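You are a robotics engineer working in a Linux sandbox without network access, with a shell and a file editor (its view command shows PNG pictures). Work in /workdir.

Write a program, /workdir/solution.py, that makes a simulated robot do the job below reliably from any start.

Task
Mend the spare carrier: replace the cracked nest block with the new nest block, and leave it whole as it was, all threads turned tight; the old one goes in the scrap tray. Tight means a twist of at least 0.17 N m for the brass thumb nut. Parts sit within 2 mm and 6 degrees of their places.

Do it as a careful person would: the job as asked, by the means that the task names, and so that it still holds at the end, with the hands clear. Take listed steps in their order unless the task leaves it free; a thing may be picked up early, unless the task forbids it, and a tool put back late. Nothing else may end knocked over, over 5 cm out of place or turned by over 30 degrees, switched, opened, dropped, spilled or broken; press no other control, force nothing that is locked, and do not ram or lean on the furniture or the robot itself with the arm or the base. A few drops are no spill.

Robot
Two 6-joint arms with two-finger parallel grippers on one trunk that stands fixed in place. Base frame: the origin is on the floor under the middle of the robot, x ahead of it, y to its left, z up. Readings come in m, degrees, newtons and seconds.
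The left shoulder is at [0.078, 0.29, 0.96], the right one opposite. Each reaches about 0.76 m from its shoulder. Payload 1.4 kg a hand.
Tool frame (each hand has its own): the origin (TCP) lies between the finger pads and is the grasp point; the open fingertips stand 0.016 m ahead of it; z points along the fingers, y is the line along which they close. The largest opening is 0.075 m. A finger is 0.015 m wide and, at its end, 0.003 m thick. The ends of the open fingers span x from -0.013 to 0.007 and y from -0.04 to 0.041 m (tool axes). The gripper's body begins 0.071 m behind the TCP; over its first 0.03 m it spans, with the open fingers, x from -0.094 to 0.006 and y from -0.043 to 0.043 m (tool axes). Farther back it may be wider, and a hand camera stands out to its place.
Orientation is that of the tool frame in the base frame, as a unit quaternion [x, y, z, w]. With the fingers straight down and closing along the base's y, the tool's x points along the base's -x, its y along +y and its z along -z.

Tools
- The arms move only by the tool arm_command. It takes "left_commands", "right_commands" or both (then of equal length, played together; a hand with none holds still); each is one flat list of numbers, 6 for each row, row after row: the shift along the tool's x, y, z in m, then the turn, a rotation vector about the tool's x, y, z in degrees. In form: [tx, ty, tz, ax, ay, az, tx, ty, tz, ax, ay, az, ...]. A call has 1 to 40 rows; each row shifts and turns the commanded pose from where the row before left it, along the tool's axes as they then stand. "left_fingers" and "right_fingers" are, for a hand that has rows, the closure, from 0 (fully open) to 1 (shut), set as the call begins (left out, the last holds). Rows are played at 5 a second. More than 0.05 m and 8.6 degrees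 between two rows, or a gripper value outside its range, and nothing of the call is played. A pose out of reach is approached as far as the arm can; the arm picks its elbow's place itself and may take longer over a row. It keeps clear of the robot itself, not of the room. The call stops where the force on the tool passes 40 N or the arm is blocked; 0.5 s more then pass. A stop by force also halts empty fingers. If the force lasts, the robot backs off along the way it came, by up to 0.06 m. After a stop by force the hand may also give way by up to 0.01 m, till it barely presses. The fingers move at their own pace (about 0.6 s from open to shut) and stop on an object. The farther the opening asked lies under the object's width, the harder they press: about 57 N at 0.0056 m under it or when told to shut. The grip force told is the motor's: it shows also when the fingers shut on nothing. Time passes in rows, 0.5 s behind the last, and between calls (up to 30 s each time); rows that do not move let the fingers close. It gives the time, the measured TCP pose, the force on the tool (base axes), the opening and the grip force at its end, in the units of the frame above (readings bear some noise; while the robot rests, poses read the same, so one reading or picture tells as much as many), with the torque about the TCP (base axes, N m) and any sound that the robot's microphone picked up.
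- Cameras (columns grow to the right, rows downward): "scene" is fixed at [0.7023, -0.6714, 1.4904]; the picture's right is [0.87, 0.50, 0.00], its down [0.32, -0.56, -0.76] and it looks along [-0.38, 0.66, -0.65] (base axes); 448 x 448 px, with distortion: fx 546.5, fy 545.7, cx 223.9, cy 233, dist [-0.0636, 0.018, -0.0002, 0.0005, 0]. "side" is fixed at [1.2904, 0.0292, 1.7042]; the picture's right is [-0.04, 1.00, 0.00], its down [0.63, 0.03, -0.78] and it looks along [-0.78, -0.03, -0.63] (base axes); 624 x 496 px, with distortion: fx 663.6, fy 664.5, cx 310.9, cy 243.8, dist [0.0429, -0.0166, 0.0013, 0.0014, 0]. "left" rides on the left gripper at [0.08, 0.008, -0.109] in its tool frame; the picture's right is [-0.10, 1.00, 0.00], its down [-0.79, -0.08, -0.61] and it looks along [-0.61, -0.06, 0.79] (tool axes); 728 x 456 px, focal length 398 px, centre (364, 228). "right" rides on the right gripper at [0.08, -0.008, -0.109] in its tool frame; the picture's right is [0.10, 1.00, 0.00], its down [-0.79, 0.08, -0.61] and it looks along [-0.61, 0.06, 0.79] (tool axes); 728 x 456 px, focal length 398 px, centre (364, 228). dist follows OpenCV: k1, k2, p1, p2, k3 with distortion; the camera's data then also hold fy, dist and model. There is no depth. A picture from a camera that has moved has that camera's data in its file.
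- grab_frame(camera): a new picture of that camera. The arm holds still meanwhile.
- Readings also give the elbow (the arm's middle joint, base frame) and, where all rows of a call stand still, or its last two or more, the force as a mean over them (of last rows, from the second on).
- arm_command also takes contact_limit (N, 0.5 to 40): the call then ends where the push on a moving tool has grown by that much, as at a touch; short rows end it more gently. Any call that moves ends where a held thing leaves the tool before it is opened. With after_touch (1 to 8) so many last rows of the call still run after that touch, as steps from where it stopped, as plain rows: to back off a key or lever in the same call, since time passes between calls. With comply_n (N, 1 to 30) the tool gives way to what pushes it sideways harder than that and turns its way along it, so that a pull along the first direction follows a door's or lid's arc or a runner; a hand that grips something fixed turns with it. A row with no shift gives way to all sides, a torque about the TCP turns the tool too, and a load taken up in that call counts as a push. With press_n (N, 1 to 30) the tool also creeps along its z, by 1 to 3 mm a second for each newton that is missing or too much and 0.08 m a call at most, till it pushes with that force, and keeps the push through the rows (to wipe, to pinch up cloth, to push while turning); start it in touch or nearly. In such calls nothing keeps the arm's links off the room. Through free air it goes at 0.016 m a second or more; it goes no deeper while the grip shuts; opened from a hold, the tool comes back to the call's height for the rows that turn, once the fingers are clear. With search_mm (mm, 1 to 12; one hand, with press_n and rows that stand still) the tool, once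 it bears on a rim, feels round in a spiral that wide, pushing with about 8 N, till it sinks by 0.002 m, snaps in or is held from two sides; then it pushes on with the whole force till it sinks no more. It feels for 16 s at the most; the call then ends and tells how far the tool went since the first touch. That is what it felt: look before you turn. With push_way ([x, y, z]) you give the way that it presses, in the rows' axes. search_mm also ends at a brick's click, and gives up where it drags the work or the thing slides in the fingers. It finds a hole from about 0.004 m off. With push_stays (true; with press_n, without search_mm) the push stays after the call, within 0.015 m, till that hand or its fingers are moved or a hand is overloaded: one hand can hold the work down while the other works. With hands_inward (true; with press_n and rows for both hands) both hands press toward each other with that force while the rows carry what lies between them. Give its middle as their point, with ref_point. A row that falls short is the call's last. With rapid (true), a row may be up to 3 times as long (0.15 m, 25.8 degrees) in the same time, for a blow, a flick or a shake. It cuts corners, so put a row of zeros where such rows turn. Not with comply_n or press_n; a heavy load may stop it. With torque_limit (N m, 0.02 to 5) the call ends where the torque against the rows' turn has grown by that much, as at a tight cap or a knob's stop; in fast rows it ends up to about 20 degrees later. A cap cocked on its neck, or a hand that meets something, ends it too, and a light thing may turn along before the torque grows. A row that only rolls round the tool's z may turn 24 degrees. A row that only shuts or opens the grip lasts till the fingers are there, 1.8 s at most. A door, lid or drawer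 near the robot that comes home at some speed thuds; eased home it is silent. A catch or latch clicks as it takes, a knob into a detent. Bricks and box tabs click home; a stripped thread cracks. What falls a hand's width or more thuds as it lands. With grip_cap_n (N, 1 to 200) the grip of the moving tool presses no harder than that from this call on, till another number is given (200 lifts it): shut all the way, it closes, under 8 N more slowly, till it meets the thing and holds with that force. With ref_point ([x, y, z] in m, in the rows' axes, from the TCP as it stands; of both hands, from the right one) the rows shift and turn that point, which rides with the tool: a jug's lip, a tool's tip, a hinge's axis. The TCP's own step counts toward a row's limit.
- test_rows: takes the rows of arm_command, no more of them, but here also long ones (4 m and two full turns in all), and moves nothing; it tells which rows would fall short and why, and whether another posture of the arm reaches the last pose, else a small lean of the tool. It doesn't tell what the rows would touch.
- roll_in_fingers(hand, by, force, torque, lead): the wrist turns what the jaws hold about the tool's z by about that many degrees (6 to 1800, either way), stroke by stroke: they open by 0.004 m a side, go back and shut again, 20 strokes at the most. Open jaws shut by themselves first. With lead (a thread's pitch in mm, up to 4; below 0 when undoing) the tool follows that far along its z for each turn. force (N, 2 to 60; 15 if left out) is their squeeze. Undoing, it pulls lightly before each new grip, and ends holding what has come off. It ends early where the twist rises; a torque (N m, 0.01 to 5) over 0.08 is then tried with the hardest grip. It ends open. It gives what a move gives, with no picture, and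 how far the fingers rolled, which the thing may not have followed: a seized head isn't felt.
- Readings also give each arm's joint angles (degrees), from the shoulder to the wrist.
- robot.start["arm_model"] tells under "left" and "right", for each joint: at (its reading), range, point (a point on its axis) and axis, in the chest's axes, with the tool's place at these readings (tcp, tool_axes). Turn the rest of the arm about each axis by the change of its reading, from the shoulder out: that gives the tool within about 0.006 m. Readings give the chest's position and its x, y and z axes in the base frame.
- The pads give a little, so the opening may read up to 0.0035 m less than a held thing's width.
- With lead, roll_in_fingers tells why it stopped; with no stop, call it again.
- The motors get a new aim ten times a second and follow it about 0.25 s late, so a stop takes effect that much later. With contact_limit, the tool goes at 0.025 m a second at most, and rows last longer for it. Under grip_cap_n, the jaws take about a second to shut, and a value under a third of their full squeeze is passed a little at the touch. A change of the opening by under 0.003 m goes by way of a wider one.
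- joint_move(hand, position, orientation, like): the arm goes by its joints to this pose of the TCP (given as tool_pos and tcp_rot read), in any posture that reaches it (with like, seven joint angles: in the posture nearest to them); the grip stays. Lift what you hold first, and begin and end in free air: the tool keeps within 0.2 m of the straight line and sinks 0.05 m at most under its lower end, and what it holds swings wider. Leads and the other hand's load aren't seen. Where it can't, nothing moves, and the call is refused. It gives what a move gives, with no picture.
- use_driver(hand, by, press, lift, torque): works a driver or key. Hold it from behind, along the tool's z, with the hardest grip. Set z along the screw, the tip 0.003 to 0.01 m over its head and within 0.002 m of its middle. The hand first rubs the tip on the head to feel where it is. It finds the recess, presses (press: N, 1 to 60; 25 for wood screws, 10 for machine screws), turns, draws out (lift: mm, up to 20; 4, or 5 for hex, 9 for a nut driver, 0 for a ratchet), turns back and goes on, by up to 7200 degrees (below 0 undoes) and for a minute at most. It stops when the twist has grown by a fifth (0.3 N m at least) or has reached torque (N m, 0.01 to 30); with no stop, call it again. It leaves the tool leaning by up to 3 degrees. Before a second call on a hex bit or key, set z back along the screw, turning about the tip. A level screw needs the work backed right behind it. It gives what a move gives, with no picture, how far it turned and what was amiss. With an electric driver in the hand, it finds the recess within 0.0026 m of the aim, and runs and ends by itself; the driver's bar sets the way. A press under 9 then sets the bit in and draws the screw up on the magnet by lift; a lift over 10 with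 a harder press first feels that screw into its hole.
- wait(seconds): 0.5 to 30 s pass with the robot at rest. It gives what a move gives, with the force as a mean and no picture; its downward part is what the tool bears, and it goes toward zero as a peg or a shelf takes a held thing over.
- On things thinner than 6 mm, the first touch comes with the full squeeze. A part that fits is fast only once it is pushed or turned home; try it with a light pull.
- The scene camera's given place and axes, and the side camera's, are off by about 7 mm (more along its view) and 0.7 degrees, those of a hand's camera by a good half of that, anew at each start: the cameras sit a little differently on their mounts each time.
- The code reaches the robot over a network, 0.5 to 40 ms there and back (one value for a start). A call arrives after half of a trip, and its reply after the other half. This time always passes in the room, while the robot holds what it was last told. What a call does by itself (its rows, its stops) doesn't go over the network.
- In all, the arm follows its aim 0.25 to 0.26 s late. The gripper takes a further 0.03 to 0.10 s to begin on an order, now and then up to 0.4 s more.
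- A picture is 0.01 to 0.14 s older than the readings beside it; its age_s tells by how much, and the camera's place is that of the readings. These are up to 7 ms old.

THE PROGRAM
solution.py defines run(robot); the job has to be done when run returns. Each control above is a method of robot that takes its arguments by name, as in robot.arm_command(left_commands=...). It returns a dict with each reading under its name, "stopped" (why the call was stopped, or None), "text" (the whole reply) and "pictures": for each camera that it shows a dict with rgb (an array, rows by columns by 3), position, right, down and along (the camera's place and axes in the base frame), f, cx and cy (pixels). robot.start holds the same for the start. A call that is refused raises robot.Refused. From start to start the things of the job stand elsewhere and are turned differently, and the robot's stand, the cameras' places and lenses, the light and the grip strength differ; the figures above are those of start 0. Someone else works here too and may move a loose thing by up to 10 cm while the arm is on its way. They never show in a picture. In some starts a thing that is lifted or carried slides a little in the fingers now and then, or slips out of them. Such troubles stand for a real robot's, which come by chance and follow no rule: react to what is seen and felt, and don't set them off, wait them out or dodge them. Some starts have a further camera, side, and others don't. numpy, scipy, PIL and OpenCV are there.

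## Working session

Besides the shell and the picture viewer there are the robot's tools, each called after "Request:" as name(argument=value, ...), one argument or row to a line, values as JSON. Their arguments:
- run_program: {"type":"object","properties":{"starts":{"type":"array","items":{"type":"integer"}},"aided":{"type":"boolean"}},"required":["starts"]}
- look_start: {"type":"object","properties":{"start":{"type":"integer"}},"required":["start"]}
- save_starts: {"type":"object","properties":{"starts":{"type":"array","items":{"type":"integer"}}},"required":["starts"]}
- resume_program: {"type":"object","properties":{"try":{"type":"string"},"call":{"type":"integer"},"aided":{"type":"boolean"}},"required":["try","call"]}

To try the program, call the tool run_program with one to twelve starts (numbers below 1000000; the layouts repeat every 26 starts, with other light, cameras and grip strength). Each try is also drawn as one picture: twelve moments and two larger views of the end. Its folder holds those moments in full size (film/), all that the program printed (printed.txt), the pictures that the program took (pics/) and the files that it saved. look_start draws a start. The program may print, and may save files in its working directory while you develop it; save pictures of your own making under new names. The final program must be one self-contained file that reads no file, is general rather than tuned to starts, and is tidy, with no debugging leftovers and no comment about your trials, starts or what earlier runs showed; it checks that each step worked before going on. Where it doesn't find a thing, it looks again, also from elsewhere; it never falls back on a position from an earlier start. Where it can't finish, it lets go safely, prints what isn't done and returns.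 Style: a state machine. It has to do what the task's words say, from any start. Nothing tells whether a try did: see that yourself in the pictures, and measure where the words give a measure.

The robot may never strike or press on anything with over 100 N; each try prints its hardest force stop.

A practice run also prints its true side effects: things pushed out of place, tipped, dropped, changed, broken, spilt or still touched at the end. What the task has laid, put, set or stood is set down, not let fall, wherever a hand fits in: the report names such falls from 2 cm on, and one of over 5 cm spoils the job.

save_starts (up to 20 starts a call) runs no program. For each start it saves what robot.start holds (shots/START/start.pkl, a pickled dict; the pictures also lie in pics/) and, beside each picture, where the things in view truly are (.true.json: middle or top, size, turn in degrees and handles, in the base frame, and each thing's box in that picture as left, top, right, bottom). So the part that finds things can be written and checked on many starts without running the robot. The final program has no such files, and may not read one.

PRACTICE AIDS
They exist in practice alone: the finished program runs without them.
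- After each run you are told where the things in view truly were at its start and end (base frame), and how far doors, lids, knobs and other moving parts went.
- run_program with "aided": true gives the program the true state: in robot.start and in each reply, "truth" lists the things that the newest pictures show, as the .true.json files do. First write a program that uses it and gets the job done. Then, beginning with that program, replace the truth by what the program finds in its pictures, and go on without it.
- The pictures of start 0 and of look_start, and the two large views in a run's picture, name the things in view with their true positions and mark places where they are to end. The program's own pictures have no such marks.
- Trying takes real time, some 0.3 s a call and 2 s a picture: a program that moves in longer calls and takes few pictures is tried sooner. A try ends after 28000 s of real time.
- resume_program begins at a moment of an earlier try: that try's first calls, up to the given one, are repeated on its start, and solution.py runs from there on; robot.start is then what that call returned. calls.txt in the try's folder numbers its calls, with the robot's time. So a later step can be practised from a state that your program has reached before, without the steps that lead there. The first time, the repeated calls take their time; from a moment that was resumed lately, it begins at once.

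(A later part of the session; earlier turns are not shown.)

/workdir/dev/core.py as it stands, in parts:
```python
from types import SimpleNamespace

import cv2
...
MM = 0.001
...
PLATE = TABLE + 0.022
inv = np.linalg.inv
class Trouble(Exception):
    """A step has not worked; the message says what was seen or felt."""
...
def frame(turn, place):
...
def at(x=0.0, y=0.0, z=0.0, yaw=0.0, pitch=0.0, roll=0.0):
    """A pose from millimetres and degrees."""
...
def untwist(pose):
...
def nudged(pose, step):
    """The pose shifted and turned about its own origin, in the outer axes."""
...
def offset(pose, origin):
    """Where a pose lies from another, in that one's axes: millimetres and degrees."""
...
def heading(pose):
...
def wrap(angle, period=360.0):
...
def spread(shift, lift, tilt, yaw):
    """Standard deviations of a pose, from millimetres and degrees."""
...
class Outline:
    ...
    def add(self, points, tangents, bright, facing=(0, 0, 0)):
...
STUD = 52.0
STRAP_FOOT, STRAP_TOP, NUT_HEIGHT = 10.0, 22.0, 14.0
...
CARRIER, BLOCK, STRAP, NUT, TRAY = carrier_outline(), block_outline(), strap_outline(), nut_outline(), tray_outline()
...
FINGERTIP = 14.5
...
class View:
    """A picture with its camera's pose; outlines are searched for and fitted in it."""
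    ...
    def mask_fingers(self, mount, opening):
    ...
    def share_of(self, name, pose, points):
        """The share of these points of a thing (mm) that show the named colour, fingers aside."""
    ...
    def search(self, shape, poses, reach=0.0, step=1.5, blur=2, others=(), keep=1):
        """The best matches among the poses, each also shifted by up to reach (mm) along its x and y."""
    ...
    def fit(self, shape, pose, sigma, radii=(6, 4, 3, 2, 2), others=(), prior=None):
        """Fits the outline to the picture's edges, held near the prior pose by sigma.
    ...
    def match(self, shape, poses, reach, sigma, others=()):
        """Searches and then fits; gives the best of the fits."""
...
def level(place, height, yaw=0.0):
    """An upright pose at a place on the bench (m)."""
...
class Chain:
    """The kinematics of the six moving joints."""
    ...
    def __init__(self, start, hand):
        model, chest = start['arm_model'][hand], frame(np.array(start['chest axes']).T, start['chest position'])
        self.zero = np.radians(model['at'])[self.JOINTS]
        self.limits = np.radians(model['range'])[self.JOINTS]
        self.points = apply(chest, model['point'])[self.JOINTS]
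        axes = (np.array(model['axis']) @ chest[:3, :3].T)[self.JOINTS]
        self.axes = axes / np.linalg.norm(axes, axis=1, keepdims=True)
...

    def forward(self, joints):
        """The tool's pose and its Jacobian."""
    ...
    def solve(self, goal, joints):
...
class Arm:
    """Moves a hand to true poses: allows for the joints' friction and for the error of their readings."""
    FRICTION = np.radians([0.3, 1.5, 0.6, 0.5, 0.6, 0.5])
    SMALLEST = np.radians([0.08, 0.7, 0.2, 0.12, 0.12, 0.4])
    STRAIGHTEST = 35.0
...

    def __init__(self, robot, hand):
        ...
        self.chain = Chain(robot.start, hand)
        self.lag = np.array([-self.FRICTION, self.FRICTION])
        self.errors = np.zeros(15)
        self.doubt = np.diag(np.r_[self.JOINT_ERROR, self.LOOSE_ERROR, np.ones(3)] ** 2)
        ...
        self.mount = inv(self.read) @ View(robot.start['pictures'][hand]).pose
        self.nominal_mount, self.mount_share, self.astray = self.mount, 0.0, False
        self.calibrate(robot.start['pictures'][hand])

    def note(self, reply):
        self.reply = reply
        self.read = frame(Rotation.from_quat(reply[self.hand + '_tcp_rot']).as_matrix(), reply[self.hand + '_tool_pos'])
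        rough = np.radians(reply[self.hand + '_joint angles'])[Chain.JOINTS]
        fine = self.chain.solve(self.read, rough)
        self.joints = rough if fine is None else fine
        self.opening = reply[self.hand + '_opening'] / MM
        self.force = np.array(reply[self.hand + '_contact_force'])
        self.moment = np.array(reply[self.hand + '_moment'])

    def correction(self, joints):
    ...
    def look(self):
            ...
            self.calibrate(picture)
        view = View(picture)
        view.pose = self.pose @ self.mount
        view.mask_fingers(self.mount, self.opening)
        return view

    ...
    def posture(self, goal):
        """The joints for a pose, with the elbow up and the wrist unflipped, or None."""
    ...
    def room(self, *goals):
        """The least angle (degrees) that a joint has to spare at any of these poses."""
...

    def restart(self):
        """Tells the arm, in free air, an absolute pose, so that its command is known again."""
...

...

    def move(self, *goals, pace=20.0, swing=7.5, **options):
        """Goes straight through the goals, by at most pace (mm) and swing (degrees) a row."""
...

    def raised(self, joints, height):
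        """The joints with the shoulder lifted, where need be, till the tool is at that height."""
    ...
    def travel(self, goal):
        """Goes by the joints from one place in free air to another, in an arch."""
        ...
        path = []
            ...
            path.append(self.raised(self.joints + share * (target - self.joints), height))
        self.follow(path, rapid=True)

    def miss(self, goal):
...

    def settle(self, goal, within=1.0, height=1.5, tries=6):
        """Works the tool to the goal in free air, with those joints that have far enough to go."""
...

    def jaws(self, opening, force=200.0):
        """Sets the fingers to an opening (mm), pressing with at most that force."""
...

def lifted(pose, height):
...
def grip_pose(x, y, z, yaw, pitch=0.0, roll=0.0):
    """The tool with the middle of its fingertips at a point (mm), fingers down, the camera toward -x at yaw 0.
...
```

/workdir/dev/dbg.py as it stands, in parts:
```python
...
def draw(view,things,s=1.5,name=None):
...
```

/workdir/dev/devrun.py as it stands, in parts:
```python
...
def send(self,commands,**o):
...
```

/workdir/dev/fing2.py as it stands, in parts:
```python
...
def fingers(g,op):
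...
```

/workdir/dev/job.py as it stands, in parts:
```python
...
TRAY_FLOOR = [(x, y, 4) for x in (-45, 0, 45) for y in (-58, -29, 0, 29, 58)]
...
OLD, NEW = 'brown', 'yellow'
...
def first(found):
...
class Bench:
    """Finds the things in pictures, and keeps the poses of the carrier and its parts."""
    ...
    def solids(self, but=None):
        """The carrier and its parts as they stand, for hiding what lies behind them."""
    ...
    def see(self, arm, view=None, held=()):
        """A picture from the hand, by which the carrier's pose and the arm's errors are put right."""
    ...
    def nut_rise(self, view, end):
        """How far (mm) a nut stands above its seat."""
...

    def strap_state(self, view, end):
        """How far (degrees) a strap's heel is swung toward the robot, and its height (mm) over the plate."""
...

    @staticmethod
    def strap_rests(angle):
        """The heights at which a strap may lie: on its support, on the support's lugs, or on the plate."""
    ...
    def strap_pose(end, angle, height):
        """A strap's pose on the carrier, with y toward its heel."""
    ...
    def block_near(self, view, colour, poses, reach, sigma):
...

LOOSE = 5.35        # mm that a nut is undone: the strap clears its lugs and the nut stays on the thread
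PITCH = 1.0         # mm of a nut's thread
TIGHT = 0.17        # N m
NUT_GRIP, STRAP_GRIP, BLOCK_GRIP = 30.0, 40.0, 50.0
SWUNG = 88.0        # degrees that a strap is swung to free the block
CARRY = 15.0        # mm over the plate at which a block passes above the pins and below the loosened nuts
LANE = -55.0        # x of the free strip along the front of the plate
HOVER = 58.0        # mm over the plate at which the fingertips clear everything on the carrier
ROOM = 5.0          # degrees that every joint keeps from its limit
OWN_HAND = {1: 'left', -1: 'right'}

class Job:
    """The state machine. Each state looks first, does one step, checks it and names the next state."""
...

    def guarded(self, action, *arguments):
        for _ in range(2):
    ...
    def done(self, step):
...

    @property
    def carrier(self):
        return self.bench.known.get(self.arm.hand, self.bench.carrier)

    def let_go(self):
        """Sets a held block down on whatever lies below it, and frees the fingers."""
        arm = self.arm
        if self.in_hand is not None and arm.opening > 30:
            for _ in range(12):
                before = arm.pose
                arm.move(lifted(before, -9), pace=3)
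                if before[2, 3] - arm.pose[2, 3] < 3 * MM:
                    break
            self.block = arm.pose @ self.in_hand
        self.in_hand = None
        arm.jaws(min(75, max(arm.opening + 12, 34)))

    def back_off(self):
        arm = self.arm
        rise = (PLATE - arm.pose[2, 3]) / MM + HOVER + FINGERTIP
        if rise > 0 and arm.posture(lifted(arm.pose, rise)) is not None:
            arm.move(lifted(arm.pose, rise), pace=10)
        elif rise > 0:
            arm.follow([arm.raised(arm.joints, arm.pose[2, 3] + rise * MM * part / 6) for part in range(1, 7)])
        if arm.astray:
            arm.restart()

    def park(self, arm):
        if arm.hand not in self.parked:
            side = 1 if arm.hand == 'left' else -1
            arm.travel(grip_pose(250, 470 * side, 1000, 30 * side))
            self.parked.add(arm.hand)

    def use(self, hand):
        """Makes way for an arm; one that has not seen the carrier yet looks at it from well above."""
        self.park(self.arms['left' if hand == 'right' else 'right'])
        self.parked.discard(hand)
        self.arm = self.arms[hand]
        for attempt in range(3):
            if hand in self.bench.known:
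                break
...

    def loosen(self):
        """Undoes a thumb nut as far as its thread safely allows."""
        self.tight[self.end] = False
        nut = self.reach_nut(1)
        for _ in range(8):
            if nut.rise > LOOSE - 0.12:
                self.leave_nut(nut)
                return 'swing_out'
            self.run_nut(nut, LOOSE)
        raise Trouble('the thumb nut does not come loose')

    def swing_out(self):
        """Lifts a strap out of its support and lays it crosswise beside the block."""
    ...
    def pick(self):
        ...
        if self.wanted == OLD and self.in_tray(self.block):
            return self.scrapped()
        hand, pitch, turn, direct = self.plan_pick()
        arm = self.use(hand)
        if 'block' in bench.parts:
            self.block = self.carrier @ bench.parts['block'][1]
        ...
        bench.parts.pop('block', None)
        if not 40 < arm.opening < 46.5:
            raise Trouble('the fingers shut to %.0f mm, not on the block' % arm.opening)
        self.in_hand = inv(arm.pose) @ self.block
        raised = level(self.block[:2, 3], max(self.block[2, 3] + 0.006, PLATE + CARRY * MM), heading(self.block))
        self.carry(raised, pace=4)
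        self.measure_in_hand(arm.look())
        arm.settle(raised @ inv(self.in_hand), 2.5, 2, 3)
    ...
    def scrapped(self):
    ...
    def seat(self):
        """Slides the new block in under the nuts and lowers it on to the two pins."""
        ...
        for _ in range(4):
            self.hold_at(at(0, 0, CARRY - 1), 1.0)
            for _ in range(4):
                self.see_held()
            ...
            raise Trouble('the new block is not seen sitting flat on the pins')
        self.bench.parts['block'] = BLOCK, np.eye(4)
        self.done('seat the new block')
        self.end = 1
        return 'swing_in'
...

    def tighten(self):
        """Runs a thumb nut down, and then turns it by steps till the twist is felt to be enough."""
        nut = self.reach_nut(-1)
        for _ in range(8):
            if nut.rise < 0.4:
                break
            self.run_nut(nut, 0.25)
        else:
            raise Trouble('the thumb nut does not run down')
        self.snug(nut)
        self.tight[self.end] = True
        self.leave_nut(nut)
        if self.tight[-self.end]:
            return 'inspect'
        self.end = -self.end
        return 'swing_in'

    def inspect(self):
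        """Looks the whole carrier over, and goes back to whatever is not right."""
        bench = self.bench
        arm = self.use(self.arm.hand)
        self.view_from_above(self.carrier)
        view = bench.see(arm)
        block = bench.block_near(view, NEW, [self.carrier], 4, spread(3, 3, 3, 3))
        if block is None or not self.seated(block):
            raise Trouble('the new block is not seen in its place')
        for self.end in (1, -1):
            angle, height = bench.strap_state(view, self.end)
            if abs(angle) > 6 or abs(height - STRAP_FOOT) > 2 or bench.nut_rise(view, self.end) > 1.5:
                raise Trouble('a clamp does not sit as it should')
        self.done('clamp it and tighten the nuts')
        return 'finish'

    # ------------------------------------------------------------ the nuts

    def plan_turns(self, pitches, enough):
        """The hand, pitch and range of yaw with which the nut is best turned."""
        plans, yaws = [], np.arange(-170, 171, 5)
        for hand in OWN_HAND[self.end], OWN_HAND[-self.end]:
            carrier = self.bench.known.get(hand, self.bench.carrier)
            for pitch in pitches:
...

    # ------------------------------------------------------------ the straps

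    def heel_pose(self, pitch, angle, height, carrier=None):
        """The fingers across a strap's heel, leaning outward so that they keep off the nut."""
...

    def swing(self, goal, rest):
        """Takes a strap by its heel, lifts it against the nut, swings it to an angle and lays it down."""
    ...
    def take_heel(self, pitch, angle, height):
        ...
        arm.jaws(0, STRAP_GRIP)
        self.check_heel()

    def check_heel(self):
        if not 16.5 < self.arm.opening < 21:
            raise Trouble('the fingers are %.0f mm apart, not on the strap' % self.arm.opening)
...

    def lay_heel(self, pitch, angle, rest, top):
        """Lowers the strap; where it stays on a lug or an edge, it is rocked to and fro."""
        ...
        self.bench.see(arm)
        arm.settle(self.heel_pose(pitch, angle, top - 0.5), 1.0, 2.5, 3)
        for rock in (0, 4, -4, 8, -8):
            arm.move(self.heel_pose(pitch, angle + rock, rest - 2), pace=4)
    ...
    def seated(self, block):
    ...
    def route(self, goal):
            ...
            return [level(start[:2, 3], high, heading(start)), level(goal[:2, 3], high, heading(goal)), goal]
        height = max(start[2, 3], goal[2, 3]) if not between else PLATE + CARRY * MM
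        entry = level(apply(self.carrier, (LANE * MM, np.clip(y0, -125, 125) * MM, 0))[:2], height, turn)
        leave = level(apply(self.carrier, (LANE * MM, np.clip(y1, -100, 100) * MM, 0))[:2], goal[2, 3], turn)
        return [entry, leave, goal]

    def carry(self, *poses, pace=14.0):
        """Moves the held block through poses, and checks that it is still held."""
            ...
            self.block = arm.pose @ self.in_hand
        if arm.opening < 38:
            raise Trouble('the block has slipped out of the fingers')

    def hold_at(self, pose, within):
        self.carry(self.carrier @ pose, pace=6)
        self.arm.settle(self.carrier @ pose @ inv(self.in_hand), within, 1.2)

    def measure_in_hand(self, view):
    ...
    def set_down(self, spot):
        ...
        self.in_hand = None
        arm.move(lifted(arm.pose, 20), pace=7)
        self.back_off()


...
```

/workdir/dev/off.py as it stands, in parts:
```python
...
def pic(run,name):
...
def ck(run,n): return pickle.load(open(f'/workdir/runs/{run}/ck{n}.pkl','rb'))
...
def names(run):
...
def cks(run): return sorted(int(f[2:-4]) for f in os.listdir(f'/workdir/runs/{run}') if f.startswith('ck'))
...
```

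```bash
cd /workdir; python3 - <<'E'
s=open('dev/core.py').read()
def rep(a,b):
    global s
    assert s.count(a)==1,(s.count(a),a)
    s=s.replace(a,b)
rep("""    FRICTION = np.radians([0.3, 1.5, 0.6, 0.5, 0.6, 0.5])
""","""    FRICTION = np.radians([0.3, 3.0, 0.8, 0.65, 0.68, 0.6])  # the shoulder's is for a metre of reach
    SAG = np.radians([0, -0.2, 0, 0, 0, 0])
""")
rep("""        self.lag = np.array([-self.FRICTION, self.FRICTION])
""","""        self.sticking = np.zeros((2, 6))
""")
rep("""        self.nominal_mount, self.mount_share, self.astray = self.mount, 0.0, False
""","""        self.nominal_mount, self.mount_share, self.astray = self.mount, 0.0, True
""")
rep("""        self.read = frame(Rotation.from_quat(reply[self.hand + '_tcp_rot']).as_matrix(), reply[self.hand + '_tool_pos'])
        rough = np.radians(reply[self.hand + '_joint angles'])[Chain.JOINTS]
        fine = self.chain.solve(self.read, rough)
        self.joints = rough if fine is None else fine
        self.opening = reply[self.hand + '_opening'] / MM
        self.force = np.array(reply[self.hand + '_contact_force'])
        self.moment = np.array(reply[self.hand + '_moment'])
""","""        self.joints = np.radians(reply[self.hand + '_joint angles'])[Chain.JOINTS]
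        self.note_pose(frame(Rotation.from_quat(reply[self.hand + '_tcp_rot']).as_matrix(), reply[self.hand + '_tool_pos']))
        self.opening = reply[self.hand + '_opening'] / MM
        self.gripping = reply[self.hand + '_finger_force'] > 5
        self.moment = np.array(reply[self.hand + '_moment'])

    def note_pose(self, read):
        fine = self.chain.solve(read, self.joints)
        self.read, self.joints = read, self.joints if fine is None else fine
""")
rep("""        view = View(picture)
        view.pose = self.pose @ self.mount
""","""        view = View(picture)
        self.note_pose(view.pose @ inv(self.nominal_mount))
        view.pose = self.pose @ self.mount
""")
rep("""        self.limits = np.radians(model['range'])[self.JOINTS]
""","""        self.limits = np.radians(model['range'])[self.JOINTS]
        self.limits[5] *= 0.95
""")
a=s.index("    def restart(self):"); b=s.index("    def move(self, *goals")
s=s[:a]+'''    def anchor(self):
        """Tells the arm, in free air, an absolute pose, so that its command is known exactly."""
        goal = self.read
        self.note(self.robot.joint_move(
            hand=self.hand, position=goal[:3, 3].tolist(), like=list(self.reply[self.hand + '_joint angles']),
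            orientation=Rotation.from_matrix(goal[:3, :3]).as_quat().tolist()))
        self.command, self.astray = goal, False

    def lead(self):
        """How far the commanded joints are ahead of the read ones."""
        commanded = self.chain.solve(self.command, self.joints)
        return np.zeros(6) if commanded is None else commanded - self.joints

    def friction(self, joints):
        reach = np.linalg.norm(self.chain.forward(joints)[0][:2, 3] - self.chain.points[0, :2])
        return self.FRICTION * (1, reach, 1, 1, 1, 1)

    def lag(self, joints):
        """The lead at which each joint moves backward (first row) and forward (second row)."""
        return (self.sticking + [[-1], [1]]) * self.friction(joints) + self.SAG

    def follow(self, path, rest=1, **options):
        """Plays a path of joint readings, each joint's command leading by its friction."""
        joints, lead, commands = self.joints, self.lead(), []
        for after in path:
            lead = np.clip(lead + 4 * (after - joints), *self.lag(after))
            joints = after
            commands.append(self.chain.forward(joints + lead)[0])
        self.send(commands + commands[-1:] * rest, **options)

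'''+s[b:]
rep("        self.follow(path, rapid=True)\n","        self.follow(path, rest=2, rapid=True)\n")
a=s.index("    def settle(self, goal"); b=s.index("    def jaws(self")
s=s[:a]+'''    def settle(self, goal, across=1.0, along=1.5, tries=6, axis=(0, 0, 1)):
        """Works the tool to the goal, to within so many mm across and along an axis.

        Only those joints are moved that have far enough to go; how hard they stick is learnt on the way."""
        weights = np.array([1, 1, 0.7, 0.04, 0.04, 0.06])
        self.sticking *= 0.8
        for _ in range(tries):
            miss = self.miss(goal)
            if np.linalg.norm(np.cross(miss[:3], axis)) < across * MM and abs(miss[:3] @ axis) < along * MM \\
                    and np.linalg.norm(miss[3:]) < np.radians(1.5 * across):
                return
            before, jacobian = self.joints, self.chain.forward(self.joints)[1] * weights[:, None]
            used = np.ones(6, bool)
            while True:
                step = np.zeros(6)
                step[used] = np.linalg.lstsq(jacobian[:, used], miss * weights, rcond=None)[0]
                worth = np.where(used, np.abs(step) / self.SMALLEST, np.inf)
                if worth.min() >= 1 or used.sum() == 1:
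                    break
                used[worth.argmin()] = False
            way, lag, friction = ((step > 0).astype(int), np.arange(6)), self.lag(before), self.friction(before)
            rest = np.clip(self.lead(), lag.mean(0) - friction / 2, lag.mean(0) + friction / 2)
            self.send([self.chain.forward(before + np.where(used, step + lag[way], rest))[0]])
            self.sticking[way] += used * 0.5 * np.clip(before + step - self.joints, -0.008, 0.008) / friction
            self.sticking = self.sticking.clip(-1, 1)

'''+s[b:]
open('dev/core.py','w').write(s)

s=open('dev/job.py').read()
# ---- bench
a=s.index("    def strap_state(self"); b=s.index("    @staticmethod\n    def strap_rests")
s=s[:a]+'''    def fit_strap(self, view, end, states, blur):
        """Fits of a strap, begun from the likeliest of some angles and heights: share, count, angle, height."""
        others = self.solids(('strap', end))
        poses = [self.carrier @ self.strap_pose(end, *state) for state in states]
        for start in view.search(STRAP, poses, blur=blur, others=others, keep=5):
            pose, share, count = view.fit(STRAP, start, spread(0.4, 1.5, 1.5, 3), (2 * blur, blur + 1, 2, 2), others)
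            local = inv(self.carrier) @ pose
            yield share, count, wrap(end * heading(local) - 60, 180) + 60, local[2, 3] / MM

    def strap_state(self, view, end):
        """How far (degrees) a strap's heel is swung toward the robot, and its height (mm) over the plate."""
        states = [(angle, height) for angle in range(-30, 150, 2) for height in self.strap_rests(angle)]
        share, count, angle, height = max(self.fit_strap(view, end, states, 2), key=lambda fit: fit[0] * fit[1] ** 0.5)
        if share < 0.5 or count < 25:
            raise Trouble('a strap clamp is not seen on its stud')
        self.parts['strap', end] = STRAP, self.strap_pose(end, angle, height)
        return angle, height

    def held_strap_height(self, view, end, angle, height):
        """The height of a strap that the fingers hold near an angle and a height; that height if they hide it."""
        states = [(angle + turn, height + rise) for turn in range(-6, 7, 2) for rise in range(-4, 5)]
        share, count, _, seen = max(self.fit_strap(view, end, states, 1))
        return seen if share > 0.5 and count >= 15 else height

'''+s[b:]

# ---- job: frame
rep("""LOOSE = 5.35        # mm""","""LOOSE = 5.3         # mm""")
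rep("CARRY = 15.0 ","CARRY = 16.5 ")
a=s.index("class Job:"); b=s.index("    def guarded(self")
s=s[:a]+'''class Nut:
    """A thumb nut's height over its seat: its turns are counted, and pictures check the count."""

    def __init__(self):
        self.rise, self.doubt, self.tight = 0.0, 0.05 ** 2, True

    def turned(self, angle):
        self.rise += angle / 360 * PITCH
        self.doubt += 0.06 ** 2 * abs(angle) / 360

    def seen(self, rise):
        self.doubt += max(0, abs(rise - self.rise) - 0.8) ** 2
        trust = self.doubt / (self.doubt + 0.3 ** 2)
        self.rise += trust * (rise - self.rise)
        self.doubt *= 1 - trust


class Job:
    """The state machine. Each state looks first, does one step, checks it and names the next state."""
    TRIES = 6
    CARRYING = 'scrap', 'seat', 'hand_over'

    def __init__(self, robot):
        self.robot, self.bench = robot, Bench(robot)
        self.arms = {hand: Arm(robot, hand) for hand in ('left', 'right')}
        self.arm, self.parked = self.arms['left'], set()
        self.nuts, self.end, self.wanted = {1: Nut(), -1: Nut()}, 1, OLD
        self.block, self.tray, self.in_hand = None, None, None
        self.left_to_do = ['free the cracked block', 'put it in the scrap tray', 'seat the new block',
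                           'clamp it and tighten the nuts']
        self.state, self.visits = 'survey', Counter()

    def run(self):
        while self.state != 'finish':
            self.step()
        self.guarded(self.let_go)
        for arm in self.arms.values():
            self.guarded(self.park, arm)
        print('Not done: %s.' % '; '.join(self.left_to_do) if self.left_to_do else 'The carrier is mended.')

    def step(self):
        key = self.state, self.end, self.wanted
        self.visits[key] += 1
        try:
            self.state = getattr(self, self.state)() if self.visits[key] <= self.TRIES else 'finish'
        except (Trouble, self.robot.Refused) as trouble:
            print('%s: %s' % (key[0], trouble))
            if self.state in self.CARRYING and self.holds_block() and self.visits[key] % 2:
                return
            self.guarded(self.let_go)
            self.guarded(self.back_off, self.arm)
            if self.arm.astray:
                self.guarded(self.park, self.arm)
            if self.state in self.CARRYING:
                self.state = 'pick'

'''+s[b:]
a=s.index("    def let_go(self):"); b=s.index("    def use(self, hand):")
s=s[:a]+'''    @property
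    def nut(self):
        return self.nuts[self.end]

    def holds_block(self):
        return self.in_hand is not None and self.arm.gripping and 40 < self.arm.opening < 46.5

    def let_go(self):
        """Sets a held block down on whatever lies below it, and frees the fingers."""
        arm = self.arm
        if self.holds_block():
            for _ in range(12):
                before = arm.pose
                arm.move(lifted(before, -9), pace=3)
                if before[2, 3] - arm.pose[2, 3] < 3 * MM:
                    break
            self.block = arm.pose @ self.in_hand
        self.in_hand = None
        if arm.gripping:
            arm.jaws(arm.opening + (4 if arm.opening < 21 else 12))

    @staticmethod
    def back_off(arm):
        """Lifts a hand that is low till it clears the things on the bench."""
        rise = (PLATE - arm.pose[2, 3]) / MM + HOVER + FINGERTIP
        if rise > 5 and arm.posture(lifted(arm.pose, rise)) is not None:
            arm.move(lifted(arm.pose, rise), pace=10)
        elif rise > 5:
            arm.follow([arm.raised(arm.joints, arm.pose[2, 3] + rise * MM * part / 6) for part in range(1, 7)])

    def park(self, arm):
        if arm.hand not in self.parked:
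            side = 1 if arm.hand == 'left' else -1
            self.back_off(arm)
            arm.travel(grip_pose(250, 470 * side, 1000, 30 * side, 12))
            self.parked.add(arm.hand)
            if arm.astray:
                self.guarded(arm.anchor)

'''+s[b:]
a=s.index("    def loosen(self):"); b=s.index("    def swing_out(self):")
s=s[:a]+'''    def loosen(self):
        """Undoes a thumb nut as far as its thread safely allows."""
        self.nut.tight = False
        grasp = self.reach_nut(1)
        self.run_nut(grasp, LOOSE)
        self.leave_nut(grasp)
        return 'swing_out' if self.wanted == OLD else 'swing_in'

'''+s[b:]
rep("""            return self.scrapped()
        hand, pitch""","""            return self.scrapped()
        if self.wanted == NEW and self.seated(self.block):
            return self.new_seated()
        hand, pitch""")
rep("""        self.bench.parts['block'] = BLOCK, np.eye(4)
        self.done('seat the new block')
""","""        return self.new_seated()

    def new_seated(self):
        self.bench.parts['block'] = BLOCK, np.eye(4)
        self.done('seat the new block')
""")
rep("""            self.hold_at(at(0, 0, CARRY - 1), 1.0)
""","""            self.hold_at(at(0, 0, CARRY), 1.5)
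""")
a=s.index("    def tighten(self):"); b=s.index("    # ------------------------------------------------------------ the straps")
s=s[:a]+'''    def tighten(self):
        """Runs a thumb nut down, and then turns it by steps till the twist is felt to be enough."""
        grasp = self.reach_nut(-1)
        self.run_nut(grasp, 0.3)
        self.snug(grasp)
        self.nut.tight = True
        self.leave_nut(grasp)
        if self.nuts[-self.end].tight:
            return 'inspect'
        self.end = -self.end
        return 'swing_in'

    def inspect(self):
        """Looks at each end of the carrier, and goes back to a clamp that has shifted."""
        bench = self.bench
        for self.end in (self.end, -self.end):
            arm = self.use(OWN_HAND[self.end])
            arm.jaws(33)
            arm.travel(self.heel_pose(self.heel_pitch(), 0, 42))
            view = bench.see(arm)
            angle, height = bench.strap_state(view, self.end)
            if abs(angle) > 5.5 or abs(height - STRAP_FOOT) > 2:
                print('inspect: a strap lies at %.0f degrees and %.0f mm' % (angle, height))
                return 'loosen'
        block = bench.block_near(view, NEW, [self.carrier], 4, spread(3, 3, 3, 3))
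        if block is None or not self.seated(block):
            raise Trouble('the new block is not seen in its place')
        self.done('clamp it and tighten the nuts')
        return 'finish'

    # ------------------------------------------------------------ the nuts

    def plan_turns(self):
        """The hand, pitch and range of yaw with which the nut is best turned."""
        plans = []
        for hand in OWN_HAND[self.end], OWN_HAND[-self.end]:
            carrier = self.bench.known.get(hand, self.bench.carrier)
            for pitch in (10, 15, 20, 25):
                yaws = []
                for yaw in range(-170, 171, 5):
                    poses = (carrier @ grip_pose(0, self.end * STUD, z, yaw, pitch) for z in (HOVER - 4, 28))
                    yaws = yaws + [yaw] if all(self.arms[hand].room(pose) > ROOM + 2 for pose in poses) else []
                    if len(yaws) > 8:
                        worth = yaws[-1] - yaws[0] - 5 * pitch + 40 * (hand == self.arm.hand)
                        plans.append((worth, hand, pitch, float(yaws[0]), float(yaws[-1])))
        if not plans:
            raise Trouble('a thumb nut is out of reach')
        return max(plans)[1:]

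    def nut_pose(self, grasp, yaw, above=0.0):
        height = STRAP_TOP + max(self.nut.rise, 0) + 4.5 + 8 * np.sin(np.radians(grasp.pitch)) + above
        return self.carrier @ grip_pose(0, self.end * STUD, height, yaw, grasp.pitch)

    def reach_nut(self, way):
        """Puts the open fingers round the nut, ready for a stroke: way is 1 to undo it and -1 to do it up."""
        for _ in range(3):
            hand, pitch, low, high = self.plan_turns()
            informed = hand in self.bench.known
            arm = self.use(hand)
            if informed:
                break
        grasp = SimpleNamespace(pitch=pitch, way=way, yaw=0.0)
        grasp.start, grasp.stop = (low, high)[::way]
        self.bench.unsure.add(('nut', self.end))
        arm.jaws(39)
        for grasp.yaw in (grasp.stop, (low + high) / 2, grasp.start):
            arm.travel(self.carrier @ grip_pose(0, self.end * STUD, HOVER - 4, grasp.yaw, pitch))
            view = self.bench.see(arm)
        self.nut.seen(self.bench.nut_rise(view, self.end))
        arm.settle(self.nut_pose(grasp, grasp.yaw, 16), 2, 3)
        arm.move(self.nut_pose(grasp, grasp.yaw), pace=5)
        return grasp

    def leave_nut(self, grasp):
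        self.bench.parts['nut', self.end] = NUT, at(0, self.end * STUD, STRAP_TOP + self.nut.rise)
        self.bench.unsure.discard(('nut', self.end))
        self.arm.move(self.carrier @ grip_pose(0, self.end * STUD, HOVER, grasp.yaw, grasp.pitch), pace=10)

    def roll(self, grasp, yaw, holding, **options):
        """Turns the hand about the stud: with the thread if it holds the nut, else in a low arch."""
        count, turn = int(abs(yaw - grasp.yaw) / (16 if holding else 20)) + 1, yaw - grasp.yaw
        poses = [self.nut_pose(grasp, grasp.yaw + share * turn,
                               share * turn / 360 * PITCH if holding else 2 * min(1, 4 * share, 4 * (1 - share)))
                 for share in np.arange(1, count + 1) / count]
        before = self.arm.joints[5]
        try:
            self.arm.move(*poses, swing=24, **options)
        except Trouble:
            turn = np.sign(turn) * abs(np.degrees(self.arm.joints[5] - before))
            raise
        finally:
            grasp.yaw += turn
            self.nut.turned(turn * holding)

    def take_nut(self, grasp, yaw, force):
        if abs(grasp.yaw - yaw) > 1:
            self.roll(grasp, yaw, False)
        self.arm.settle(self.nut_pose(grasp, yaw), 2.2, 1.7, 4)
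        self.arm.jaws(0, force)
        if not 20.5 < self.arm.opening < 26:
            raise Trouble('the fingers shut to %.0f mm, not on the nut' % self.arm.opening)

    def run_nut(self, grasp, goal):
        """Turns the nut, stroke by stroke, to a height over its seat."""
        for _ in range(30):
            wanted = (goal - self.nut.rise) * grasp.way / PITCH * 360
            if wanted < 30:
                return
            self.take_nut(grasp, grasp.start, NUT_GRIP)
            self.roll(grasp, grasp.start + grasp.way * min(wanted, abs(grasp.stop - grasp.start)), True)
            self.arm.jaws(39)
            self.nut.seen(self.bench.nut_rise(self.bench.see(self.arm), self.end))
        raise Trouble('the thumb nut does not follow the fingers')

    def snug(self, grasp):
        """Tightens by small steps; the twist is the reading less that of the same steps with an empty hand."""
        arm, middle = self.arm, (grasp.start + grasp.stop) / 2
        half = min(45, (grasp.start - grasp.stop) / 2)
        yaws = np.linspace(middle + half, middle - half, 9)
        self.roll(grasp, yaws[0], False)
        arm.settle(self.nut_pose(grasp, yaws[0]), 2.2, 1.7, 4)
        friction = []
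        for yaw in yaws[1:]:
            self.roll(grasp, yaw, False, rest=3)
            friction.append(arm.moment[2])
        friction = np.convolve(np.pad(friction, 1, 'edge'), [0.25, 0.5, 0.25], 'valid')
        force = NUT_GRIP
        for _ in range(7):
            self.take_nut(grasp, yaws[0], force)
            twists = [0.0, 0.0]
            for yaw, idle in zip(yaws[1:], friction):
                self.roll(grasp, yaw, True, rest=3)
                twists.append(arm.moment[2] - idle)
                if np.mean(twists[-2:]) > 1.7 * TIGHT or np.median(twists[-4:]) > 1.3 * TIGHT:
                    arm.jaws(39)
                    if self.bench.nut_rise(self.bench.see(arm), self.end) > 1.0:
                        raise Trouble('the thumb nut is stiff but stands above its seat')
                    self.nut.rise = 0.0
                    return
            arm.jaws(39)
            if np.median(twists) > 0.5 * TIGHT:
                force += 7
        raise Trouble('the thumb nut does not get tight')

'''+s[b:]
a=s.index("    def swing(self, goal, rest):"); b=s.index("    def lay_heel(self")
s=s[:a]+'''    def heel_pitch(self):
        pitch = first(pitch for pitch in (33, 37, 41) if self.arm.room(
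            *[self.heel_pose(pitch, angle, height) for angle in (0, 45, 90) for height in (0, 40)]) > ROOM)
        if pitch is None:
            raise Trouble('a strap clamp is out of reach')
        return pitch

    def swing(self, goal, rest):
        """Takes a strap by its heel, lifts it against the nut, swings it to an angle and lays it down."""
        bench, end = self.bench, self.end
        arm = self.use(OWN_HAND[end])
        pitch = self.heel_pitch()
        bench.unsure.add(('strap', end))
        arm.jaws(33)
        angle = wrap(end * heading(bench.parts['strap', end][1]) - 60, 180) + 60
        for _ in range(3):
            arm.travel(self.heel_pose(pitch, angle, 42))
            view, before = bench.see(arm), angle
            angle, height = bench.strap_state(view, end)
            if abs(angle - before) < 15:
                break
        if not self.lies(angle, height, goal, rest):
            top = STRAP_FOOT + self.nut.rise
            self.take_heel(pitch, angle, height)
            self.turn_heel(pitch, angle, goal, self.lift_heel(pitch, angle, height, top))
            self.lay_heel(pitch, goal, rest, top)
            self.release_heel(pitch, goal, rest)
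            angle, height = bench.strap_state(bench.see(arm), end)
        if not self.lies(angle, height, goal, rest):
            raise Trouble('the strap lies at %.0f degrees and %.0f mm, not at %.0f and %.0f' % (angle, height, goal, rest))

    @staticmethod
    def lies(angle, height, goal, rest):
        return abs(angle - goal) < (4.2 if rest else 6) and abs(height - rest) < 2

    def take_heel(self, pitch, angle, height):
        arm = self.arm
        for short in (15, 5):
            near = self.heel_pose(pitch, angle, height) @ at(z=-short)
            arm.move(near, pace=8)
            arm.settle(near, 1.8, 1.5, 4, near[:3, 2])
            self.bench.see(arm)
        grip = self.heel_pose(pitch, angle, height)
        arm.move(grip, pace=3)
        arm.settle(grip, 2.2, 0.9, 5, grip[:3, 2])
        if arm.miss(grip)[:3] @ grip[:3, 2] > 1.8 * MM:
            raise Trouble('the fingers do not get down beside the strap')
        arm.jaws(0, STRAP_GRIP)
        self.check_heel()

    def check_heel(self):
        if not 16.5 < self.arm.opening < 21:
            raise Trouble('the fingers are %.0f mm apart, not on the strap' % self.arm.opening)

    def lift_heel(self, pitch, angle, height, top):
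        """Draws the strap up against the nut; gives the height to aim at for keeping it there."""
        arm, below = self.arm, height - self.arm.pose[2, 3] / MM
        for pull in (8, 12, 16):
            arm.move(self.heel_pose(pitch, angle, top + pull), pace=4)
            self.check_heel()
            view = self.bench.see(arm)
            if self.bench.held_strap_height(view, self.end, angle, min(top, below + arm.pose[2, 3] / MM)) > top - 1.2:
                return top + pull
        raise Trouble('the strap does not rise to the nut')

    def turn_heel(self, pitch, angle, goal, height):
        """Swings the lifted strap; where its heel first passes a lug, a picture shows if it has caught."""
        lug = 16 if goal > angle else 60
        for stop in [lug] * (min(angle, goal) < lug - 5 < max(angle, goal) - 10) + [goal]:
            before = heading(self.carrier)
            turn = np.linspace(angle, stop, int(abs(stop - angle) / 7) + 2)[1:]
            self.arm.move(*[self.heel_pose(pitch, step, height) for step in turn])
            self.check_heel()
            self.bench.see(self.arm)
            if abs(wrap(heading(self.carrier) - before)) > 5:
                raise Trouble('the carrier turns with the strap')
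            angle = stop

    def release_heel(self, pitch, angle, height):
        """Opens the fingers no wider than there is room for beside the strap, and draws them out."""
        self.arm.jaws(29 if height else 23.5)
        self.arm.move(self.heel_pose(pitch, angle, height + 5) @ at(z=-12), pace=5)
        self.arm.jaws(33)
        self.arm.move(self.heel_pose(pitch, angle, 42), pace=10)

'''+s[b:]
rep("""        self.check_heel()
        self.bench.see(arm)
        arm.settle(self.heel_pose(pitch, angle, top - 0.5), 1.0, 2.5, 3)
""","""        arm.settle(self.heel_pose(pitch, angle, top - 0.5), 1.0, 2.5, 3)
""")
rep("""        height = max(start[2, 3], goal[2, 3]) if not between else PLATE + CARRY * MM
""","""        height = max(start[2, 3], goal[2, 3]) if not between else PLATE + CARRY * MM
        above = level(start[:2, 3], height, heading(start))
""")
rep("        return [entry, leave, goal]\n","        return [above, entry, leave, goal]\n")
rep("""        if arm.opening < 38:
            raise Trouble('the block has slipped""","""        if not self.holds_block():
            raise Trouble('the block has slipped""")
rep("""        self.carry(self.carrier @ pose, pace=6)
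        self.arm.settle(self.carrier @ pose @ inv(self.in_hand), within, 1.2)
""","""        \"\"\"Brings the held block to a pose on the carrier; from too low down it goes up first.\"\"\"
        goal, held = self.carrier @ pose, self.arm.pose @ self.in_hand
        x, y, z = offset(held, goal)[:3]
        self.carry(*[lifted(held, 2 - z)] * bool(z < -1.5 and np.hypot(x, y) > 3), goal, pace=6)
        self.arm.settle(goal @ inv(self.in_hand), within, 1.2)
""")
rep("""        arm.move(lifted(arm.pose, 20), pace=7)
        self.back_off()
""","""        arm.move(lifted(arm.pose, 20), pace=7)
        self.back_off(arm)
""")
rep("""        if not 40 < arm.opening < 46.5:
            raise Trouble('the fingers shut to %.0f mm, not on the block' % arm.opening)
        self.in_hand = inv(arm.pose) @ self.block
""","""        self.in_hand = inv(arm.pose) @ self.block
        if not self.holds_block():
            raise Trouble('the fingers shut to %.0f mm, not on the block' % arm.opening)
""")
open('dev/job.py','w').write(s)
s=open('dev/core.py').read()
rep("from types import SimpleNamespace\n","from collections import Counter\nfrom types import SimpleNamespace\n")
open('dev/core.py','w').write(s)
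E
grep -n "\.force\|\.lag\b\|restart\|self.tight\|heel_height" dev/core.py dev/job.py dev/devrun.py; grep -n "tray_near" runs/016_start*/printed.txt
```

```text
dev/core.py:622:            lead = np.clip(lead + 4 * (after - joints), *self.lag(after))
dev/core.py:685:            way, lag, friction = ((step > 0).astype(int), np.arange(6)), self.lag(before), self.friction(before)
dev/job.py:171:        self.rise, self.doubt, self.tight = 0.0, 0.05 ** 2, True
dev/devrun.py:29:    log(f'   [{n()}] see {arm.hand} C',(b.carrier[:2,3]*1e3).round(1),round(heading(b.carrier),1),'tip',rel(arm),'F',arm.force.round(1),'op',round(arm.opening,1))
dev/devrun.py:42:patch(Arm,'settle',lambda a,r,goal,*x,**k: log(f'   [{n()}] settle miss',mm(a.miss(goal)),'F',a.force.round(1)))
dev/devrun.py:43:patch(Arm,'jaws',lambda a,r,o,*x,**k: log(f'   [{n()}] jaws {o} -> {a.opening:.1f} tip',rel(a),'F',a.force.round(1)) if o==0 else None)
dev/devrun.py:51:    if o.get('rest'): log(f'   [{n()}] roll {yaw:.0f} hold {holding} Mz {j.arm.moment[2]:.3f} F',j.arm.force.round(1))
dev/devrun.py:56:    q0,l0,lag=self.joints.copy(),self.lead(),self.lag.copy(); who=[f.name for f in traceback.extract_stack()[-5:-1]]
dev/devrun.py:58:    finally: SENDS.append(dict(n=n(),hand=self.hand,who=who,q0=q0,l0=l0,lag=lag,q1=self.joints.copy(),l1=self.lead(),rows=len(commands),F=self.force,M=self.moment,op=self.opening))
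runs/016_start16/printed.txt:119:   [217] tray_near (array([ 435.6, -158.2,  800. ]), np.float64(0.7))
runs/016_start16/printed.txt:130:   [238] tray_near None
runs/016_start16/printed.txt:131:   [239] tray_near (array([ 437.4, -157.9,  800. ]), np.float64(1.6))
runs/016_start2/printed.txt:131:   [264] tray_near (array([507., -96., 800.]), np.float64(-0.4))
runs/016_start2/printed.txt:142:   [283] tray_near (array([ 523.9, -101.2,  800. ]), np.float64(0.4))
runs/016_start3/printed.txt:120:   [241] tray_near (array([ 472.1, -308.4,  800. ]), np.float64(0.3))
runs/016_start3/printed.txt:131:   [260] tray_near None
runs/016_start3/printed.txt:132:   [261] tray_near (array([ 472.6, -308.4,  800. ]), np.float64(0.3))
```

```bash
cd /workdir; python3 dev/grid.py 3 0.8 - runs/016_start16/h0238.jpg runs/016_start3/h0260.jpg runs/016_start2/t0283.jpg; python3 -c "
import sys; sys.path.append('dev')
from off import *
print(names('016_start16').get(238),names('016_start3').get(260))"
```

```text
275_right 297_right
```

View /workdir/dev/m.png

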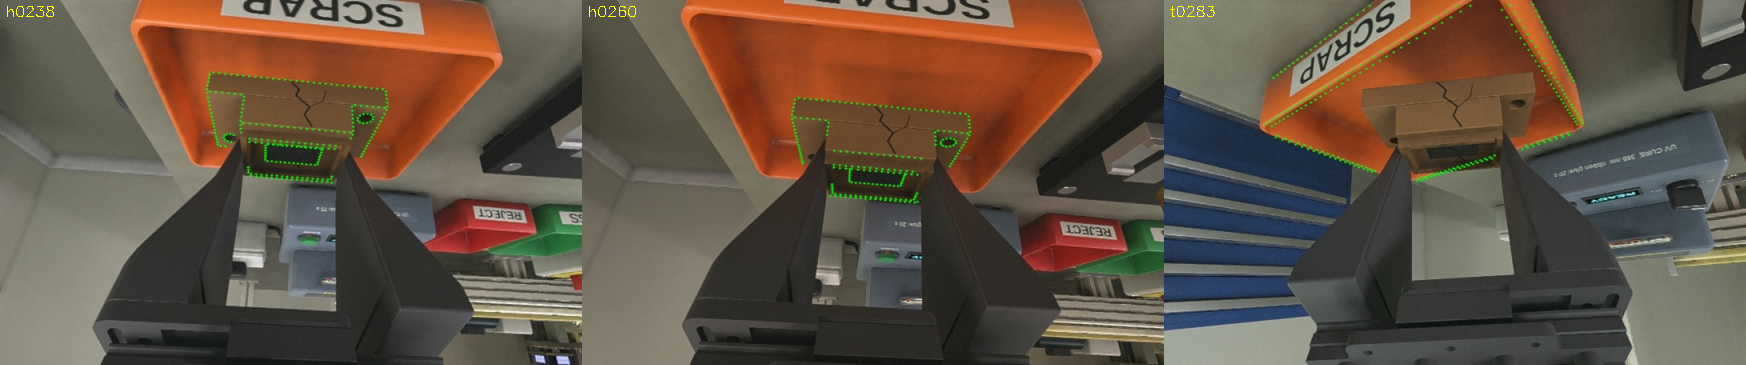

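```bash
cd /workdir; cat > dev/t.py <<'E'
import sys; sys.path.append('/workdir/dev')
from off import *
ims=[]
for run,n in (('016_start16',238),('016_start3',260),('016_start2',283)):
    K=cks(run); j=ck(run,max(k for k in K if k<n)); name=names(run)[n]; arm=j.arms[name.split('_')[1]]; b=j.bench
    b.parts={k:({'s':STRAP,'n':NUT}[k[0][0]] if k!='block' else BLOCK,p[1]) for k,p in b.parts.items()}
    v=View(pic(run,name)); read=v.pose@inv(arm.nominal_mount); q=arm.posture(read); tool=nudged(read,arm.correction(q)); v.pose=tool@arm.mount; v.mask_fingers(arm.mount,43.5)
    held=[(BLOCK,tool@j.in_hand)]
    for zs,sig in (((0,),spread(10,3,1,3)),((-8,0,8),spread(10,6,2.5,3))):
        pose,share,count=v.match(TRAY,[j.tray@at(z=z,yaw=y) for y in range(-12,13,3) for z in zs],30,sig,b.solids()+held)
        print(run,mm(untwist(pose)),round(share,2),count,round(v.share_of('orange',pose,TRAY_FLOOR),2))
        ims.append(draw(v,[(TRAY,pose)]+held,0.8)[:230])
cv2.imwrite('dev/m.png',np.vstack([np.hstack(ims[0::2]),np.hstack(ims[1::2])]))
E
python3 dev/t.py
```

```text
016_start16 [ 459.1 -152.8  800.1   -0.3    0.2    0.2] 0.56 178 0.4
016_start16 [ 459.1 -152.8  800.1   -0.3    0.3    0.2] 0.56 178 0.4
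016_start3 [ 475.8 -307.1  800.    -0.3    0.3   -0.1] 0.51 177 0.71
016_start3 [ 475.8 -307.   800.    -0.3    0.3   -0.1] 0.53 177 0.71
016_start2 [ 524.1 -101.1  798.7   -0.5   -0.3    0.2] 0.55 222 0.62
016_start2 [ 524.1 -101.1  798.7   -0.6   -0.3    0.2] 0.55 223 0.62
```

View /workdir/dev/m.png

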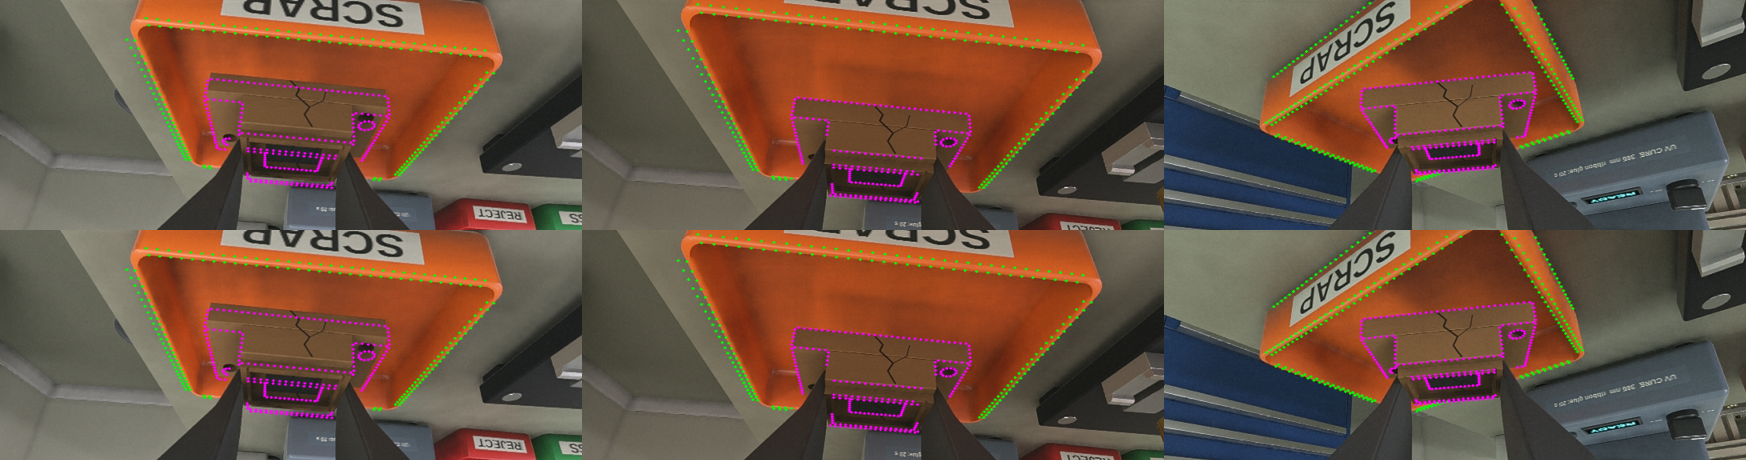

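```bash
cd /workdir; grep -n "held rel" runs/016_start3/printed.txt runs/016_start16/printed.txt runs/016_start2/printed.txt | cut -c1-170; python3 dev/grid.py 3 2.0 240,100,520,280 runs/016_start3/h0260.jpg runs/016_start3/pics/297_right.png $(ls runs/016_start3/h02[45]*.jpg | head -1)
```

```text
runs/016_start3/printed.txt:127:   [256] held rel [-1.7 -1.8 12.2 -0.1  0.9  0.1] in hand [   4.8    0.2   28.9    0.  -152.9    0.7]
runs/016_start3/printed.txt:130:   [260] held rel [  -5.7 -213.4   14.2    0.1    0.8    0.7] in hand [   4.5    0.2   29.2    0.1 -153.     0.7]
runs/016_start3/printed.txt:144:   [288] held rel [-96.7 228.5  14.7   0.4   0.6  -2. ] in hand [  12.4    0.1   28.6    0.1 -147.4    0.2]
runs/016_start3/printed.txt:147:   [291] held rel [-58.    1.8  10.6   0.9   0.5  -0.3] in hand [  12.7    0.1   28.2    0.2 -147.5    0.2]
runs/016_start3/printed.txt:151:   [302] held rel [-0.7  0.6 12.9  0.3  0.1  0.1] in hand [  12.7    0.2   28.2    0.2 -147.5    0.2]
runs/016_start3/printed.txt:154:   [310] held rel [-2.5 -1.3  5.7  0.3  0.1 -0.1] in hand [  12.7    0.1   28.1    0.1 -147.5    0.1]
runs/016_start3/printed.txt:157:   [318] held rel [-0.3  0.2 10.   0.1  0.1  0.3] in hand [  12.7    0.2   28.2    0.1 -147.5    0.2]
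runs/016_start3/printed.txt:160:   [326] held rel [ 4.5 -2.9 21.  -1.1 -0.4  0. ] in hand [  12.6    0.1   28.3    0.2 -147.5    0.1]
runs/016_start3/printed.txt:163:   [335] held rel [-1.4  0.1  0.1  0.   0.2  0.1] in hand [  12.6    0.1   28.3    0.1 -147.5    0.1]
runs/016_start16/printed.txt:126:   [233] held rel [-0.9 -1.  10.6 -0.3  0.9  0.2] in hand [  12.     0.2   30.6   -0.1 -151.2    0.6]
runs/016_start16/printed.txt:129:   [238] held rel [  -6.1 -232.7   17.7   -0.1   -2.7   -1.7] in hand [  12.5    0.1   34.3    0.  -154.1    0.1]
runs/016_start16/printed.txt:142:   [267] held rel [126.1 223.8  12.3   0.    0.6  27. ] in hand [   9.     0.1   29.2    0.1 -151.3    0.4]
runs/016_start16/printed.txt:145:   [272] held rel [-57.9   3.4   7.4   0.6   0.6   0.1] in hand [   9.2    0.1   28.9    0.1 -151.4    0.2]
runs/016_start16/printed.txt:149:   [282] held rel [-8.6 -0.3  8.1  1.1  1.8 -0.3] in hand [   9.3    0.1   28.9    0.  -151.2    0.5]
runs/016_start16/printed.txt:152:   [290] held rel [-9.5 -1.1  8.3  0.3  1.4 -0.8] in hand [   9.3    0.1   28.9    0.  -151.1    0.5]
runs/016_start16/printed.txt:155:   [298] held rel [-10.4  -0.7   8.    0.3   1.8  -1.1] in hand [   9.3    0.1   28.9    0.1 -151.1    0.5]
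runs/016_start16/printed.txt:158:   [306] held rel [-10.2  -0.6   7.9   0.3   1.9  -0.9] in hand [   9.3    0.1   28.9    0.1 -151.1    0.5]
runs/016_start16/printed.txt:162:   [324] held rel [-0.2  1.6 12.   0.1  0.2  0. ] in hand [   9.2    0.    28.9    0.2 -151.3    0.3]
runs/016_start16/printed.txt:165:   [328] held rel [-0.1  0.4 10.1  0.1  0.1 -0.3] in hand [   9.3   -0.    28.9    0.3 -151.3    0.1]
runs/016_start16/printed.txt:168:   [331] held rel [ 0.3  0.5 10.5  0.3  0.   0.4] in hand [   9.3    0.1   28.9    0.2 -151.3    0.3]
runs/016_start16/printed.txt:170:   [333] held rel [ 0.6  1.1 -0.4  0.3  0.4  0.2] in hand [   9.2    0.1   29.     0.1 -151.2    0.3]
runs/016_start2/printed.txt:138:   [279] held rel [-1.9 -0.4 12.8  0.1  0.8 -0.1] in hand [  13.9   -0.    30.    -0.4 -146.9   -0. ]
runs/016_start2/printed.txt:141:   [283] held rel [ -17.9 -184.2   15.     0.2    0.2  -28.2] in hand [  13.8   -0.    30.2   -0.4 -146.9    0. ]
runs/016_start2/printed.txt:153:   [305] held rel [  8.2 221.8  15.5   0.6   0.8 -15.8] in hand [  12.2    0.3   29.6   -0.3 -151.1    0.9]
runs/016_start2/printed.txt:156:   [308] held rel [-55.9   2.    7.9   0.5   1.   -0.2] in hand [  12.4    0.3   29.2   -0.3 -151.1    0.9]
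runs/016_start2/printed.txt:160:   [315] held rel [-0.3  0.1 15.   0.1  0.1 -0.2] in hand [  12.4    0.3   29.2   -0.3 -151.1    1.1]
runs/016_start2/printed.txt:163:   [320] held rel [ 0.3  0.1 10.7 -0.1 -0.  -0.1] in hand [  12.4    0.3   29.3   -0.3 -151.1    1. ]
runs/016_start2/printed.txt:166:   [331] held rel [-1.5  1.1  9.3  1.   0.4 -0. ] in hand [  12.5    0.2   29.2   -0.2 -150.9    0.8]
runs/016_start2/printed.txt:169:   [334] held rel [-0.4  0.   9.6  0.3  0.1 -0.1] in hand [  12.5    0.3   29.2   -0.3 -150.9    1.1]
runs/016_start2/printed.txt:171:   [336] held rel [ 0.   1.7 -1.1 -0.   0.5  0. ] in hand [  12.5    0.3   29.2   -0.3 -150.8    1. ]
```

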